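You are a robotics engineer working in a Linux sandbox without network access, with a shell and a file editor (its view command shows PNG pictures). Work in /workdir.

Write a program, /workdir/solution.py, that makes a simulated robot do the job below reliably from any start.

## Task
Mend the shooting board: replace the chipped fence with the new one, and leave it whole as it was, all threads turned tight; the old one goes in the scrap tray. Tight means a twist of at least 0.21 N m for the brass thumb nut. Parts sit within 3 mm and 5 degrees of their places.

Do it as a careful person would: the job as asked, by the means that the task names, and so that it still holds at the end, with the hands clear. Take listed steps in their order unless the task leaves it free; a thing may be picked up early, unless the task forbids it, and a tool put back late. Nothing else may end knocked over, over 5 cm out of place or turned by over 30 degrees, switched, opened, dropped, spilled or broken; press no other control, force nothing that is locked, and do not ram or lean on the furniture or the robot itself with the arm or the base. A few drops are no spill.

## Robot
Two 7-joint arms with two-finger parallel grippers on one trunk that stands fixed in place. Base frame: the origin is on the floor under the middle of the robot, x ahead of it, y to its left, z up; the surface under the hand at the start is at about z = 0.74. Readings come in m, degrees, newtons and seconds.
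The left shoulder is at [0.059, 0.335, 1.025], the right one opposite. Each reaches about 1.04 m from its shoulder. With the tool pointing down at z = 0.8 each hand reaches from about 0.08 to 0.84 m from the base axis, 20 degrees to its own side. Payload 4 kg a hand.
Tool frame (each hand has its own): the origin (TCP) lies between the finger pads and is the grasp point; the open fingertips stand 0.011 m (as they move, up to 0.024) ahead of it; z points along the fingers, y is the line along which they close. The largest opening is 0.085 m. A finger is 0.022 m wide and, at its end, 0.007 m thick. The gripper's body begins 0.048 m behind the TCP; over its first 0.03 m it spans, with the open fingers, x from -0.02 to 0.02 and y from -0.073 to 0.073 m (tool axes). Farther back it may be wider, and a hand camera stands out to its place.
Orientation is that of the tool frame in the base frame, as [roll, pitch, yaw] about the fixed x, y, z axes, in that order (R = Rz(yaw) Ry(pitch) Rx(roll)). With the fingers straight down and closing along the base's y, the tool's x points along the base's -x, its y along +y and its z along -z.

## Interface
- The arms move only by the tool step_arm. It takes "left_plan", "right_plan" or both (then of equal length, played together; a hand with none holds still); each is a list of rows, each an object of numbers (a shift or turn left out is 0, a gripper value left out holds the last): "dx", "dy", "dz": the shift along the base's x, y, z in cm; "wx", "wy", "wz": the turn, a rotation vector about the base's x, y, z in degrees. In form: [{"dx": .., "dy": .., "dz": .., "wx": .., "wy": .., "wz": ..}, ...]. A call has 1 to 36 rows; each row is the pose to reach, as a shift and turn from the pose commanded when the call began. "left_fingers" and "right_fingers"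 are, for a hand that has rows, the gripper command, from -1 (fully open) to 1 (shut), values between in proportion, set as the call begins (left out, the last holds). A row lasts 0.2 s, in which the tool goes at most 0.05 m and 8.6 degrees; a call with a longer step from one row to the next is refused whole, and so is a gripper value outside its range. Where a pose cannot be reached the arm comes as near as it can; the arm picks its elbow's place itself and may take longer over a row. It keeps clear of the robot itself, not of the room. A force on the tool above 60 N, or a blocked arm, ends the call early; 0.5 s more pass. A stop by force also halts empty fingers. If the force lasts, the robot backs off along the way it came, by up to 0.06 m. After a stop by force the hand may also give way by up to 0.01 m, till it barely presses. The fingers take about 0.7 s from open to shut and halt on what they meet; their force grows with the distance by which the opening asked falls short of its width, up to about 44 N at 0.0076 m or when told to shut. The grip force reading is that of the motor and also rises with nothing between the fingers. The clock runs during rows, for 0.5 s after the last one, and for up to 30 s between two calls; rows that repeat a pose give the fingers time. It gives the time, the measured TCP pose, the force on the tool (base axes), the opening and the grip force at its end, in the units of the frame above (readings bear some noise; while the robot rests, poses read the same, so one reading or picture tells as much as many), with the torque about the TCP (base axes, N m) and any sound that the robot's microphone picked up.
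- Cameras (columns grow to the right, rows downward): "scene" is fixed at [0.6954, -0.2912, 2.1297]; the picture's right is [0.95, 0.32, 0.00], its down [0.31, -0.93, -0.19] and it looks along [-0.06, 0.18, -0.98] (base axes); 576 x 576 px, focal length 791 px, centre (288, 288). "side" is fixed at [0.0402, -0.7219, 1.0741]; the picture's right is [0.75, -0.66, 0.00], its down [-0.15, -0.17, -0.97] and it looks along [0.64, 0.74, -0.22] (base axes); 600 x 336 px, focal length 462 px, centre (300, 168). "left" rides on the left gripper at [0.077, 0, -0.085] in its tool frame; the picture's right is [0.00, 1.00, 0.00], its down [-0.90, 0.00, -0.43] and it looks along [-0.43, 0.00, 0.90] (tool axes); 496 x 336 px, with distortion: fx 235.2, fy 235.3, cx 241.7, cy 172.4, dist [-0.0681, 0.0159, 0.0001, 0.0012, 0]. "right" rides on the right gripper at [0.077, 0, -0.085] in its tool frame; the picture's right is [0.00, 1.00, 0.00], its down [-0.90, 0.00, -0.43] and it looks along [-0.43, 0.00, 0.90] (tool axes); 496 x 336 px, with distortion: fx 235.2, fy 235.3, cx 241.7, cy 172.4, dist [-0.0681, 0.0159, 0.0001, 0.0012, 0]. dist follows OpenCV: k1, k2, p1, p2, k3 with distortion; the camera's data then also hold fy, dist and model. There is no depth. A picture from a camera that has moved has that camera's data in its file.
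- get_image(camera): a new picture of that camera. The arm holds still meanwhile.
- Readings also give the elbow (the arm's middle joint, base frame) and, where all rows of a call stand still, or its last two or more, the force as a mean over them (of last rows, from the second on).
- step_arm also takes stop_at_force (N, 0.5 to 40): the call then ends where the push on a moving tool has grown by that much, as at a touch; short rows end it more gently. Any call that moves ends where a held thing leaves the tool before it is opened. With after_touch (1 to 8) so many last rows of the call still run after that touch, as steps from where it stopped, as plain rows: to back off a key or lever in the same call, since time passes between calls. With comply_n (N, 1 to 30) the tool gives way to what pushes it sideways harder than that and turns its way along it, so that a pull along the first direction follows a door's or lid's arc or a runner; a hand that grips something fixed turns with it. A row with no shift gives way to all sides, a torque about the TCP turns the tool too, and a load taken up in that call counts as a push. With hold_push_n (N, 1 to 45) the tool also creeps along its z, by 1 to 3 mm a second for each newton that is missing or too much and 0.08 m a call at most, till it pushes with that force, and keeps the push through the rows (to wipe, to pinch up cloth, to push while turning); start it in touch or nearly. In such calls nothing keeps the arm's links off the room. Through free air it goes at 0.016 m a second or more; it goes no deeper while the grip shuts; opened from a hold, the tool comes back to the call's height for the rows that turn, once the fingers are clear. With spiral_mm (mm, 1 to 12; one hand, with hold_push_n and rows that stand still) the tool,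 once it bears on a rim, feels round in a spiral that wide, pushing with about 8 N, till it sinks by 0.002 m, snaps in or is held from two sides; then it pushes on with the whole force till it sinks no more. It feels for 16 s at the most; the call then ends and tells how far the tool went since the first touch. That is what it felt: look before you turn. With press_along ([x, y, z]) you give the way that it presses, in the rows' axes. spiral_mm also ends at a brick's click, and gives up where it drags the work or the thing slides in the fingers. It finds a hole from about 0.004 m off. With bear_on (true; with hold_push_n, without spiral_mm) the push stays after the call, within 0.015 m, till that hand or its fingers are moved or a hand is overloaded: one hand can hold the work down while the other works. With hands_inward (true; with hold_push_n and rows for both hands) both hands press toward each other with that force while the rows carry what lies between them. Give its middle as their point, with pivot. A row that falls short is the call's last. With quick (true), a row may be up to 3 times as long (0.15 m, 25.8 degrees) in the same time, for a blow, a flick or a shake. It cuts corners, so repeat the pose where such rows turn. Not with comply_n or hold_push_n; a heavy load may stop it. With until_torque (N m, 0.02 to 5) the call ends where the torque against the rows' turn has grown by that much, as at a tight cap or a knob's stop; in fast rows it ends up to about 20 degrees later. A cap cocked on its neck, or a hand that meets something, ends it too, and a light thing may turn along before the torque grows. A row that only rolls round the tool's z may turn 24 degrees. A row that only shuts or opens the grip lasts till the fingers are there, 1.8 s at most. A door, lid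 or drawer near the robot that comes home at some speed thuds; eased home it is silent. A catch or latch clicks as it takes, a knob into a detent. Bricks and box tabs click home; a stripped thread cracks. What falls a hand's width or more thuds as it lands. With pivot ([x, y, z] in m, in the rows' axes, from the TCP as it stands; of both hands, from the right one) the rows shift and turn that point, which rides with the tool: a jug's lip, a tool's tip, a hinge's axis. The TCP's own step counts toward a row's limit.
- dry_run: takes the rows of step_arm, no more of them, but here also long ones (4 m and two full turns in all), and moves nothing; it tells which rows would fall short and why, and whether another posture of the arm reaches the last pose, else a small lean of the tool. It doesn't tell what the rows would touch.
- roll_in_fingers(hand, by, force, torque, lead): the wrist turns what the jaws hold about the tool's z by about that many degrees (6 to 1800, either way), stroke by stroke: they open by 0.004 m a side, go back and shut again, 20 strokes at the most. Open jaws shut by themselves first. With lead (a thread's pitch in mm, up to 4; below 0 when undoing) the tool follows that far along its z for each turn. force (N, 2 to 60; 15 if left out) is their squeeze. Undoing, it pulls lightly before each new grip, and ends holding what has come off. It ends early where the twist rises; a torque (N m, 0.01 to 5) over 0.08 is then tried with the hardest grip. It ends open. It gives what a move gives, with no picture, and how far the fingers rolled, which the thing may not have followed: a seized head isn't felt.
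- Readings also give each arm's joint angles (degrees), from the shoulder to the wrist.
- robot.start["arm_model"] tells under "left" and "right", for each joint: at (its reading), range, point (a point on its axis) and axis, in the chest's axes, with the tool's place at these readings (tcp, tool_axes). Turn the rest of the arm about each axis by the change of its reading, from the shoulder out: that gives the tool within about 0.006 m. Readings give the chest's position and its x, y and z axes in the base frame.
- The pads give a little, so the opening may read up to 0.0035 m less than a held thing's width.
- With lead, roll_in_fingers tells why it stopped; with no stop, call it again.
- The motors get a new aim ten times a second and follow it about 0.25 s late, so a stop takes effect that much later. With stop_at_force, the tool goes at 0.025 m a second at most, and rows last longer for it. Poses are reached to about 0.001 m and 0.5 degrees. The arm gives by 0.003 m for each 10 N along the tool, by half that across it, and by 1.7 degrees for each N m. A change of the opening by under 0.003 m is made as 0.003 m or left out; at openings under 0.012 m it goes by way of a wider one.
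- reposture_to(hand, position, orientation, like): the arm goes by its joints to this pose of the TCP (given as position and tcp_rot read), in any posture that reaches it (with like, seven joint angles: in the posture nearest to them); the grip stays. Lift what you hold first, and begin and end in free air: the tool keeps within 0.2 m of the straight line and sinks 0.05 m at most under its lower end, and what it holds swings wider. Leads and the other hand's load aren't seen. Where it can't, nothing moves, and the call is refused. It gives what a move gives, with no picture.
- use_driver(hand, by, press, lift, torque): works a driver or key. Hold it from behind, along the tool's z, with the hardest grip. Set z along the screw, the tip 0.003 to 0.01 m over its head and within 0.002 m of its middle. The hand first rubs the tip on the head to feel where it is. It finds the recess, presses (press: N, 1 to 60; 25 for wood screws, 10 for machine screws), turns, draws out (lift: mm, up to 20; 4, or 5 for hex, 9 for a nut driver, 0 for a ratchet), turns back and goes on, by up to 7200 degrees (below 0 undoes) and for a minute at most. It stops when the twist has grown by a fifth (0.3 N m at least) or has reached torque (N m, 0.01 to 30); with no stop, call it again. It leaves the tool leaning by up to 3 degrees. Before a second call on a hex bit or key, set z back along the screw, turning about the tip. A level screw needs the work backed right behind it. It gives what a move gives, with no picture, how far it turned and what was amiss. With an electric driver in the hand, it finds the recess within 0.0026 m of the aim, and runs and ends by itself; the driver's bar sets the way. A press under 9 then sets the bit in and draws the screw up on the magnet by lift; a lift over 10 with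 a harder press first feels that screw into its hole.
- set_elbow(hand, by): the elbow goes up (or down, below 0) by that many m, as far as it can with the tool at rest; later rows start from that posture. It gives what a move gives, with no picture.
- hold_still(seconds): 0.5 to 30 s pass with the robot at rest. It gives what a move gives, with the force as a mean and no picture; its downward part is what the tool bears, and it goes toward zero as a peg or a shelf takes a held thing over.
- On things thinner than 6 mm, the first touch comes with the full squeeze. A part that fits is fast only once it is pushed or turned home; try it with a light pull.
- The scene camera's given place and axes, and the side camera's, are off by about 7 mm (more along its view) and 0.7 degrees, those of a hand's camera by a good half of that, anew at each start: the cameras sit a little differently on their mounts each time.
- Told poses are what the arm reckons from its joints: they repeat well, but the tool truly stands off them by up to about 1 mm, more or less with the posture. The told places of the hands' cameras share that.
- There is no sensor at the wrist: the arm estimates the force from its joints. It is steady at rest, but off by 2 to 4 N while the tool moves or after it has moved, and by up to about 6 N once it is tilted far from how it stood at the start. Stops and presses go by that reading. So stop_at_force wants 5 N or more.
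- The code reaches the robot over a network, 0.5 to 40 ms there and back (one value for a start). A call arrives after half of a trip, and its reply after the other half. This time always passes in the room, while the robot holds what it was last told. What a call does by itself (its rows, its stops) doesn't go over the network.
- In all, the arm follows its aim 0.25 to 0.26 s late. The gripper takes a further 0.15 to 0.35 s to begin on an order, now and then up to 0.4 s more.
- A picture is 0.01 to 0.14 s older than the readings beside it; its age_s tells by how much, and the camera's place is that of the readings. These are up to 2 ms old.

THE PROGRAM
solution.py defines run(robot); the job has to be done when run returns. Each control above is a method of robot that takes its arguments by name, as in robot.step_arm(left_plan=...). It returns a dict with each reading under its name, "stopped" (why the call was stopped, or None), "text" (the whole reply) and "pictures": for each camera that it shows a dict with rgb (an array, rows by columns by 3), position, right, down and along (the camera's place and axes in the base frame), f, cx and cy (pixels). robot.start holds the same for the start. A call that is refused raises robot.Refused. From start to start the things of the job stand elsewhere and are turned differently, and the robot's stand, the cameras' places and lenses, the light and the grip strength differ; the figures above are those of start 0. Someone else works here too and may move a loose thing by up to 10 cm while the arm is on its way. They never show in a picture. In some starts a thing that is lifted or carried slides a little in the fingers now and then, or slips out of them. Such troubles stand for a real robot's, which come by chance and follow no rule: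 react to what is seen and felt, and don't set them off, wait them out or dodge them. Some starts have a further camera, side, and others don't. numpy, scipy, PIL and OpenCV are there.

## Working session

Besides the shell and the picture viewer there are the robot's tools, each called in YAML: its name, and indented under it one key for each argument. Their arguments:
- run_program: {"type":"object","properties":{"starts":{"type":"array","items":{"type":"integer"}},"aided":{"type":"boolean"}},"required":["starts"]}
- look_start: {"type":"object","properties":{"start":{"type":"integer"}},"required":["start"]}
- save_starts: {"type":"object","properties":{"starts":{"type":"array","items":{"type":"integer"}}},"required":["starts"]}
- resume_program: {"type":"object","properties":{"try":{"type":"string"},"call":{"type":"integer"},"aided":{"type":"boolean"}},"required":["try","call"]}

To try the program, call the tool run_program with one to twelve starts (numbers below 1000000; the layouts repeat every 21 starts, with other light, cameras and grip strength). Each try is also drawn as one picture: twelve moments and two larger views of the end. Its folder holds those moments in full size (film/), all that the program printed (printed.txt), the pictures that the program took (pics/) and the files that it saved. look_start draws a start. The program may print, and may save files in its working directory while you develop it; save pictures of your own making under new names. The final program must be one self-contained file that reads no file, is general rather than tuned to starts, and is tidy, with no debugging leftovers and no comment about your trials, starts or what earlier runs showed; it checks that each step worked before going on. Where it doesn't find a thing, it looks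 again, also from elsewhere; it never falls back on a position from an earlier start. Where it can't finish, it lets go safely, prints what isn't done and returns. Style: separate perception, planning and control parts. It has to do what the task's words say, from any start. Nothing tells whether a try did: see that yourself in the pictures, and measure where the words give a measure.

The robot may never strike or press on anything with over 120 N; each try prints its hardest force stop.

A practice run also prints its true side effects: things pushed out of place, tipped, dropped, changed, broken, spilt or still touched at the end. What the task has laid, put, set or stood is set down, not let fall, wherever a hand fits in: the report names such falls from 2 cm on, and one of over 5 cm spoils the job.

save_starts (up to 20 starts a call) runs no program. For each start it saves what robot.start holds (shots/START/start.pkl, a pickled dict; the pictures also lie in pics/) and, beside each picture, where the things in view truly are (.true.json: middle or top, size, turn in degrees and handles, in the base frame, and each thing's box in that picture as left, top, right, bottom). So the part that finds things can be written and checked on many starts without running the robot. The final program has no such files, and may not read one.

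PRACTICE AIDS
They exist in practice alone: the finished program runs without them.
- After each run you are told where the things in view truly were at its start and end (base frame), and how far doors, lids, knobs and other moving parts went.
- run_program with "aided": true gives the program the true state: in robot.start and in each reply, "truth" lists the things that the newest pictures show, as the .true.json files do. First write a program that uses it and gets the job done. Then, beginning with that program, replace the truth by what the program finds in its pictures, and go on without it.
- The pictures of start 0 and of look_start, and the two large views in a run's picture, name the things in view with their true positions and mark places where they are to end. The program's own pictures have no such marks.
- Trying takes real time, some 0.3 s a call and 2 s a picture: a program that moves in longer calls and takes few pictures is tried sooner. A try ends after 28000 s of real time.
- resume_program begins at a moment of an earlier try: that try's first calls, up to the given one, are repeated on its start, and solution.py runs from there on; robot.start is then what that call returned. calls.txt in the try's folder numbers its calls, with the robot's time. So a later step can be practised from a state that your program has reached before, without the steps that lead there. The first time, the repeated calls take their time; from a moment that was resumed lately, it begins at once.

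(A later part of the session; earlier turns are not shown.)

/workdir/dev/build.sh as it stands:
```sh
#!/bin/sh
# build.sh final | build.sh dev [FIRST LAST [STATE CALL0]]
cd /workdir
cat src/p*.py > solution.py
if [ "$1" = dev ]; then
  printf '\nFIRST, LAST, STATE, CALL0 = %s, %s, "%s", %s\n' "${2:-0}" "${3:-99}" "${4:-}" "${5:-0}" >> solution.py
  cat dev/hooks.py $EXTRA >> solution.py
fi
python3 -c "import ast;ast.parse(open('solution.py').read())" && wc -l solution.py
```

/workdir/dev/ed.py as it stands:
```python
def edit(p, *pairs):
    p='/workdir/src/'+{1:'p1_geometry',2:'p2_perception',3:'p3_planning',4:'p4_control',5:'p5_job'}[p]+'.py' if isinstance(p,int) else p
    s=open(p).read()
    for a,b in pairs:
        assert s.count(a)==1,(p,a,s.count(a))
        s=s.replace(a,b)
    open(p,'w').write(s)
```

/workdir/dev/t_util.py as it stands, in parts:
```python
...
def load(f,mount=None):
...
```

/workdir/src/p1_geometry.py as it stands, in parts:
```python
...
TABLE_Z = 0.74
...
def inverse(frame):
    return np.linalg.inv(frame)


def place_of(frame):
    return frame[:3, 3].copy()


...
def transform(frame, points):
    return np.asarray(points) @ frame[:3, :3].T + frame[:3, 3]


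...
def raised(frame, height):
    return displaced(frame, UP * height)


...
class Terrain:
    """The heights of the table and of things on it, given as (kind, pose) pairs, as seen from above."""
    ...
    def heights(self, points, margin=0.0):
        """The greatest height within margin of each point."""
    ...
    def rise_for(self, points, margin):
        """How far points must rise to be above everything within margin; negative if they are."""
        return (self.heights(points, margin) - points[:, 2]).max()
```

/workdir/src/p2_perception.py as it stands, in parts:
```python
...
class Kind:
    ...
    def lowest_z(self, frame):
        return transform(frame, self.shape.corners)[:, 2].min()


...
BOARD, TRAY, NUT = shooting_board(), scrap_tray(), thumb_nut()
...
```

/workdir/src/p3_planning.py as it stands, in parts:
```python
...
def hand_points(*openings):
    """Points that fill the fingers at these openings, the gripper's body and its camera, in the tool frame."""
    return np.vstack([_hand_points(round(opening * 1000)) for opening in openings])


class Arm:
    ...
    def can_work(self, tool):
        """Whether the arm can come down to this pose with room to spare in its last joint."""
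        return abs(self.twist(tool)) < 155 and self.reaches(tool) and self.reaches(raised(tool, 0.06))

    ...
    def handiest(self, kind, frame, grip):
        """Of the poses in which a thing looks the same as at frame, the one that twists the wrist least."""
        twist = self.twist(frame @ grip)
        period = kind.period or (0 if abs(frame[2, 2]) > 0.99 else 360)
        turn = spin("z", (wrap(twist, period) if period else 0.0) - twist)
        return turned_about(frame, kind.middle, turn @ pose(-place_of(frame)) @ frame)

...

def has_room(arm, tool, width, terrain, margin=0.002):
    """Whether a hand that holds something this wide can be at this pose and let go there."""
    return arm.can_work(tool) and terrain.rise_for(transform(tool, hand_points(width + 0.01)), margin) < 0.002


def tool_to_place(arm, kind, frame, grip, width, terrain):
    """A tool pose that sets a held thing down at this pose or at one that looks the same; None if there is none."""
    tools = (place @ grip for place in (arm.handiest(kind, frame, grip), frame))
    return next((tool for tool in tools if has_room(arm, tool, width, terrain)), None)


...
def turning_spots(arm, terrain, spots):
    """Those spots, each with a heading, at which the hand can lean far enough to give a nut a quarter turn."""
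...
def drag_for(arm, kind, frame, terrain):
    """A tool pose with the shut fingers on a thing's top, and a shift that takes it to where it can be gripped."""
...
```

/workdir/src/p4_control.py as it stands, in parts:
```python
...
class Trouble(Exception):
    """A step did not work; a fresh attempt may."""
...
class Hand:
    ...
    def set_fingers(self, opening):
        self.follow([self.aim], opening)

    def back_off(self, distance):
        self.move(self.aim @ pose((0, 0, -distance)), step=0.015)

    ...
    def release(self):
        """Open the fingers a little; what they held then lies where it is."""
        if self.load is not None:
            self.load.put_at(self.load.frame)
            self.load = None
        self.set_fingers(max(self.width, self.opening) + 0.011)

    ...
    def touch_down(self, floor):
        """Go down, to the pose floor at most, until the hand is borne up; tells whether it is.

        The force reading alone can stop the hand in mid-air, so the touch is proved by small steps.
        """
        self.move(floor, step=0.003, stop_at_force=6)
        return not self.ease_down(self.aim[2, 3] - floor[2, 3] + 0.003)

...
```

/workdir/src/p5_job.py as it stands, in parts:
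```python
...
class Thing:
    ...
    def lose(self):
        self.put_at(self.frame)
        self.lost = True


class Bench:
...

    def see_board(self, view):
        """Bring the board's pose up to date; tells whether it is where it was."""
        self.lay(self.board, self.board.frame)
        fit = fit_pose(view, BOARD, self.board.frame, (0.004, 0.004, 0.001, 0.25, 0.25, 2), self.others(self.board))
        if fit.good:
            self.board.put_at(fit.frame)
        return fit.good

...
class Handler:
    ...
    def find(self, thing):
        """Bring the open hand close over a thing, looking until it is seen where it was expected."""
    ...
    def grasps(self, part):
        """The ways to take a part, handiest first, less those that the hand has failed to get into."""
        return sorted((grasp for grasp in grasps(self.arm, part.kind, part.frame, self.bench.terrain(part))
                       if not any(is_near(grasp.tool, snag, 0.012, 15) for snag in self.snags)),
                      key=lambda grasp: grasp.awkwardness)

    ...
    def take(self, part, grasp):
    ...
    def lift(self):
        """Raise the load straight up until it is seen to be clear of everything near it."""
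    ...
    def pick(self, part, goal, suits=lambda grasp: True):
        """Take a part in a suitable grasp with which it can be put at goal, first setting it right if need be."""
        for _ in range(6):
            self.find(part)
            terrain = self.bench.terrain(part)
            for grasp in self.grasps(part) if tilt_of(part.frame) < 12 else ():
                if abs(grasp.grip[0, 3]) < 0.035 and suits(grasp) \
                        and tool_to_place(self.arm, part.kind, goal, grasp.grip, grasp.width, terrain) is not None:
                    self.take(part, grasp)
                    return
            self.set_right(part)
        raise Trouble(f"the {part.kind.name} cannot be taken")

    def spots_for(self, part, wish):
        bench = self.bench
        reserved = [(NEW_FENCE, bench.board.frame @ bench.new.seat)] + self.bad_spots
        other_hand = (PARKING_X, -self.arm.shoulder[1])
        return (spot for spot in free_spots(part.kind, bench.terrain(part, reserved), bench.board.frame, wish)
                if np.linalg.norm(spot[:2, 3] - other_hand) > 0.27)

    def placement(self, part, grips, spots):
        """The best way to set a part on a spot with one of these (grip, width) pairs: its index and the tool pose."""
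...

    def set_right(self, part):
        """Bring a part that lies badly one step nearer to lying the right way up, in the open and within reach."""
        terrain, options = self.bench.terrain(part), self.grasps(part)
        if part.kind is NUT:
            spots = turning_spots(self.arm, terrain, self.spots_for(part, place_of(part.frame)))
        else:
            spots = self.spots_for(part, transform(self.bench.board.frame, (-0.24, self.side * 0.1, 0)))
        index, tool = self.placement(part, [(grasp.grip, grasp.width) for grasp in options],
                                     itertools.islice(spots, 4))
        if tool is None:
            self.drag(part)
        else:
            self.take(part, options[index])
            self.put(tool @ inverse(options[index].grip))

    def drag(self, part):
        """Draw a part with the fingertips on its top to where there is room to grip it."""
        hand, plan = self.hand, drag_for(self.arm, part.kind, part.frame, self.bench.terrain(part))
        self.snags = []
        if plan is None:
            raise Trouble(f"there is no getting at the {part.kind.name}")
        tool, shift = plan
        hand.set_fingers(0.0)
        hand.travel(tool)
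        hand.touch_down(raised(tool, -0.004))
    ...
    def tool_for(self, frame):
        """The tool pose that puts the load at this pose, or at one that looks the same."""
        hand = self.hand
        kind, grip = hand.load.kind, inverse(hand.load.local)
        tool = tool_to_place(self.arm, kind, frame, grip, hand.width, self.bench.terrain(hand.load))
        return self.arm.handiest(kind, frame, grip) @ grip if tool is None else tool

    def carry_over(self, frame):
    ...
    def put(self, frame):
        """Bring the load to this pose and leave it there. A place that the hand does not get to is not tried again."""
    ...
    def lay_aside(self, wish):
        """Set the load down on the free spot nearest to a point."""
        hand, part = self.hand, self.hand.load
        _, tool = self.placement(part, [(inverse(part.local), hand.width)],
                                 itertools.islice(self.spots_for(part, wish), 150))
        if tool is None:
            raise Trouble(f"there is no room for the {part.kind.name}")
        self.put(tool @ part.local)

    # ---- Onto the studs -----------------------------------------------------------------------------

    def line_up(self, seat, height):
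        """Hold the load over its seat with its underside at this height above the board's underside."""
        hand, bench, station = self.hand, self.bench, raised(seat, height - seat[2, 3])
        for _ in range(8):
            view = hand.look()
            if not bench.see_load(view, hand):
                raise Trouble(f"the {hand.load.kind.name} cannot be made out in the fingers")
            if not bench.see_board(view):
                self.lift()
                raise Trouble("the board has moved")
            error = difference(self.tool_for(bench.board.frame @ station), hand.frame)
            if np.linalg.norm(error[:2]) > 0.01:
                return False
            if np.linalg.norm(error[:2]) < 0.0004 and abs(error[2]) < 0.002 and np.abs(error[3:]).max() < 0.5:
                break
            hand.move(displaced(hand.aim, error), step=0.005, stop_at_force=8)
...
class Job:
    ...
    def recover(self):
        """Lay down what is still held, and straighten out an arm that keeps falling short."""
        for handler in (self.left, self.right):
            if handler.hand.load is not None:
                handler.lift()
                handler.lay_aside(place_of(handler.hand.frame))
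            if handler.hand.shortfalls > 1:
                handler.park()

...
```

```bash
cd /workdir && python3 - <<'E'
exec(open('/workdir/dev/ed.py').read())
edit(3,('''def has_room(arm, tool, width, terrain, margin=0.002):
    """Whether a hand that holds something this wide can be at this pose and let go there."""
    return arm.can_work(tool) and terrain.rise_for(transform(tool, hand_points(width + 0.01)), margin) < 0.002


def tool_to_place(arm, kind, frame, grip, width, terrain):
''','''def has_room(arm, tool, width, terrain, margin=0.002, gap=0.002):
    """Whether a hand that holds something this wide can come down to within gap of this pose and let go there."""
    return arm.can_work(tool) and terrain.rise_for(transform(tool, hand_points(width + 0.01)), margin) < gap


def tool_to_place(arm, kind, frame, grip, width, terrain, gap=0.002):
'''),
('''if has_room(arm, tool, width, terrain)), None)''','''if has_room(arm, tool, width, terrain, gap=gap)), None)'''))
edit(5,('''        kind, grip = hand.load.kind, inverse(hand.load.local)
        tool = tool_to_place(self.arm, kind, frame, grip, hand.width, self.bench.terrain(hand.load))
        return self.arm.handiest(kind, frame, grip) @ grip if tool is None else tool
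''','''        kind, grip, terrain = hand.load.kind, inverse(hand.load.local), self.bench.terrain(hand.load)
        tools = (tool_to_place(self.arm, kind, frame, grip, hand.width, terrain, gap) for gap in (0.002, 0.008))
        return next((tool for tool in tools if tool is not None), self.arm.handiest(kind, frame, grip) @ grip)
'''),
('''        self.put(tool @ part.local)

''','''        self.put(tool @ part.local)

    def empty(self):
        """Lay aside what is still held; if that keeps failing, lower it until it touches and let go there."""
        hand = self.hand
        for _ in range(3):
            if hand.load is None:
                return
            with contextlib.suppress(Trouble):
                self.lift()
                self.lay_aside(place_of(hand.frame))
        part = hand.load
        if part is not None:
            hand.touch_down(raised(hand.aim, TABLE_Z - part.kind.lowest_z(part.frame)))
            hand.release()
            part.lose()
            hand.back_off(0.055)

'''),
('''            if handler.hand.load is not None:
                handler.lift()
                handler.lay_aside(place_of(handler.hand.frame))
''','''            handler.empty()
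'''),
('''    def set_right(self, part):
        """Bring a part that lies badly one step nearer to lying the right way up, in the open and within reach."""
        terrain, options = self.bench.terrain(part), self.grasps(part)
        if part.kind is NUT:
            spots = turning_spots(self.arm, terrain, self.spots_for(part, place_of(part.frame)))
        else:
            spots = self.spots_for(part, transform(self.bench.board.frame, (-0.24, self.side * 0.1, 0)))
        index, tool = self.placement(part, [(grasp.grip, grasp.width) for grasp in options],
                                     itertools.islice(spots, 4))
        if tool is None:
            self.drag(part)
        else:
            self.take(part, options[index])
            self.put(tool @ inverse(options[index].grip))

    def drag(self, part):
        """Draw a part with the fingertips on its top to where there is room to grip it."""
        hand, plan = self.hand, drag_for(self.arm, part.kind, part.frame, self.bench.terrain(part))
        self.snags = []
        if plan is None:
            raise Trouble(f"there is no getting at the {part.kind.name}")
        tool, shift = plan
        hand.set_fingers(0.0)
''','''    def set_right(self, part, wish):
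        """Bring a part that lies badly one step nearer to lying the right way up, in the open near a point."""
        terrain, options, spots = self.bench.terrain(part), self.grasps(part), self.spots_for(part, wish)
        if part.kind is NUT:
            spots = turning_spots(self.arm, terrain, spots)
        index, tool = self.placement(part, [(grasp.grip, grasp.width) for grasp in options],
                                     itertools.islice(spots, 4))
        if tool is not None:
            self.take(part, options[index])
            self.put(tool @ inverse(options[index].grip))
            return
        self.snags, plan = [], drag_for(self.arm, part.kind, part.frame, terrain)
        neighbour = self.bench.loose_nut_beside(part)
        if plan is not None:
            self.drag(part, *plan)
        elif neighbour is not None and part.kind is not NUT:
            self.find(neighbour)
            self.set_right(neighbour, transform(self.bench.board.frame, (0.03, 0.1, 0)))
        else:
            raise Trouble(f"there is no getting at the {part.kind.name}")

    def drag(self, part, tool, shift):
        """Draw a part along with the shut fingertips on its top."""
        hand = self.hand
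        hand.set_fingers(0.0)
'''),
('''            self.set_right(part)
''','''            before_board = transform(self.bench.board.frame, (-0.24, self.side * 0.1, 0))
            self.set_right(part, place_of(part.frame) if part.kind is NUT else before_board)
'''),
('''    def see_board(self, view):''','''    def loose_nut_beside(self, part):
        ground = Terrain([(part.kind, part.frame)])
        return next((nut for nut in self.nuts if nut is not part and not nut.lost and not nut.fitted
                     and ground.heights([place_of(nut.frame)], 0.05)[0] > TABLE_Z), None)

    def see_board(self, view):'''))
E
ls runs/026_start55/state03*.pkl runs/026_start38/state04*.pkl; dev/build.sh dev 7 99 /workdir/runs/026_start55/state0350.pkl 350
```

```text
runs/026_start38/state0435.pkl
runs/026_start55/state0329.pkl
runs/026_start55/state0350.pkl
runs/026_start55/state0355.pkl
runs/026_start55/state0360.pkl
runs/026_start55/state0363.pkl
runs/026_start55/state0366.pkl
runs/026_start55/state0369.pkl
runs/026_start55/state0372.pkl
runs/026_start55/state0375.pkl
runs/026_start55/state0378.pkl
runs/026_start55/state0381.pkl
runs/026_start55/state0382.pkl
1854 solution.py
```

resume_program:
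  try: "026_start55"
  call: 350
  aided: true

```text
start 55: the program ran to its end; ended at 1917 s after 737 calls; force stops 0; side effects: none; picture: runs/027_start55/film.png
truly, at the start (base frame, m): new fence middle [0.597, -0.207, 0.752], turned 91.0 degrees; clamping bar middle [0.67, -0.035, 0.803], turned -90.0 degrees; brass thumb nut middle [0.62, -0.035, 0.818], turned -90.0 degrees; brass thumb nut middle [0.72, -0.035, 0.818], turned -90.0 degrees; chipped fence middle [0.67, -0.035, 0.784], turned -90.0 degrees; scrap tray top [0.645, 0.297, 0.746], turned -90.0 degrees; shooting board middle [0.64, 0.035, 0.781], turned -90.0 degrees; scrap tray middle [0.645, 0.297, 0.756], turned -90.0 degrees
truly, at the end (base frame, m): new fence middle [0.67, -0.035, 0.784], turned 90.0 degrees; clamping bar middle [0.512, -0.111, 0.772], turned -180.0 degrees; brass thumb nut middle [0.63, 0.036, 0.78], turned 39.0 degrees; brass thumb nut middle [0.444, 0.061, 0.748], turned 61.0 degrees; chipped fence middle [0.646, 0.297, 0.758], turned -90.0 degrees; scrap tray top [0.645, 0.297, 0.746], turned -90.0 degrees; scrap tray middle [0.645, 0.297, 0.756], turned -90.0 degrees
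Trouble: the clamping bar cannot be taken.
Trouble: there is no getting at the clamping bar.
Trouble: the clamping bar cannot be taken.
Trouble: the clamping bar cannot be taken.
Trouble: the clamping bar cannot be taken.
Trouble: the clamping bar is nowhere to be seen.
Trouble: the clamping bar cannot be taken.
Trouble: the right hand did not get to where it was sent.
Trouble: the right hand did not get to where it was sent.
Trouble: the right hand did not get to where it was sent.
Not done: fit the clamping bar; screw on and tighten the far nut; screw on and tighten the near nut; check the mended board.
sim 1917.0 calls 1087 real 1691
```

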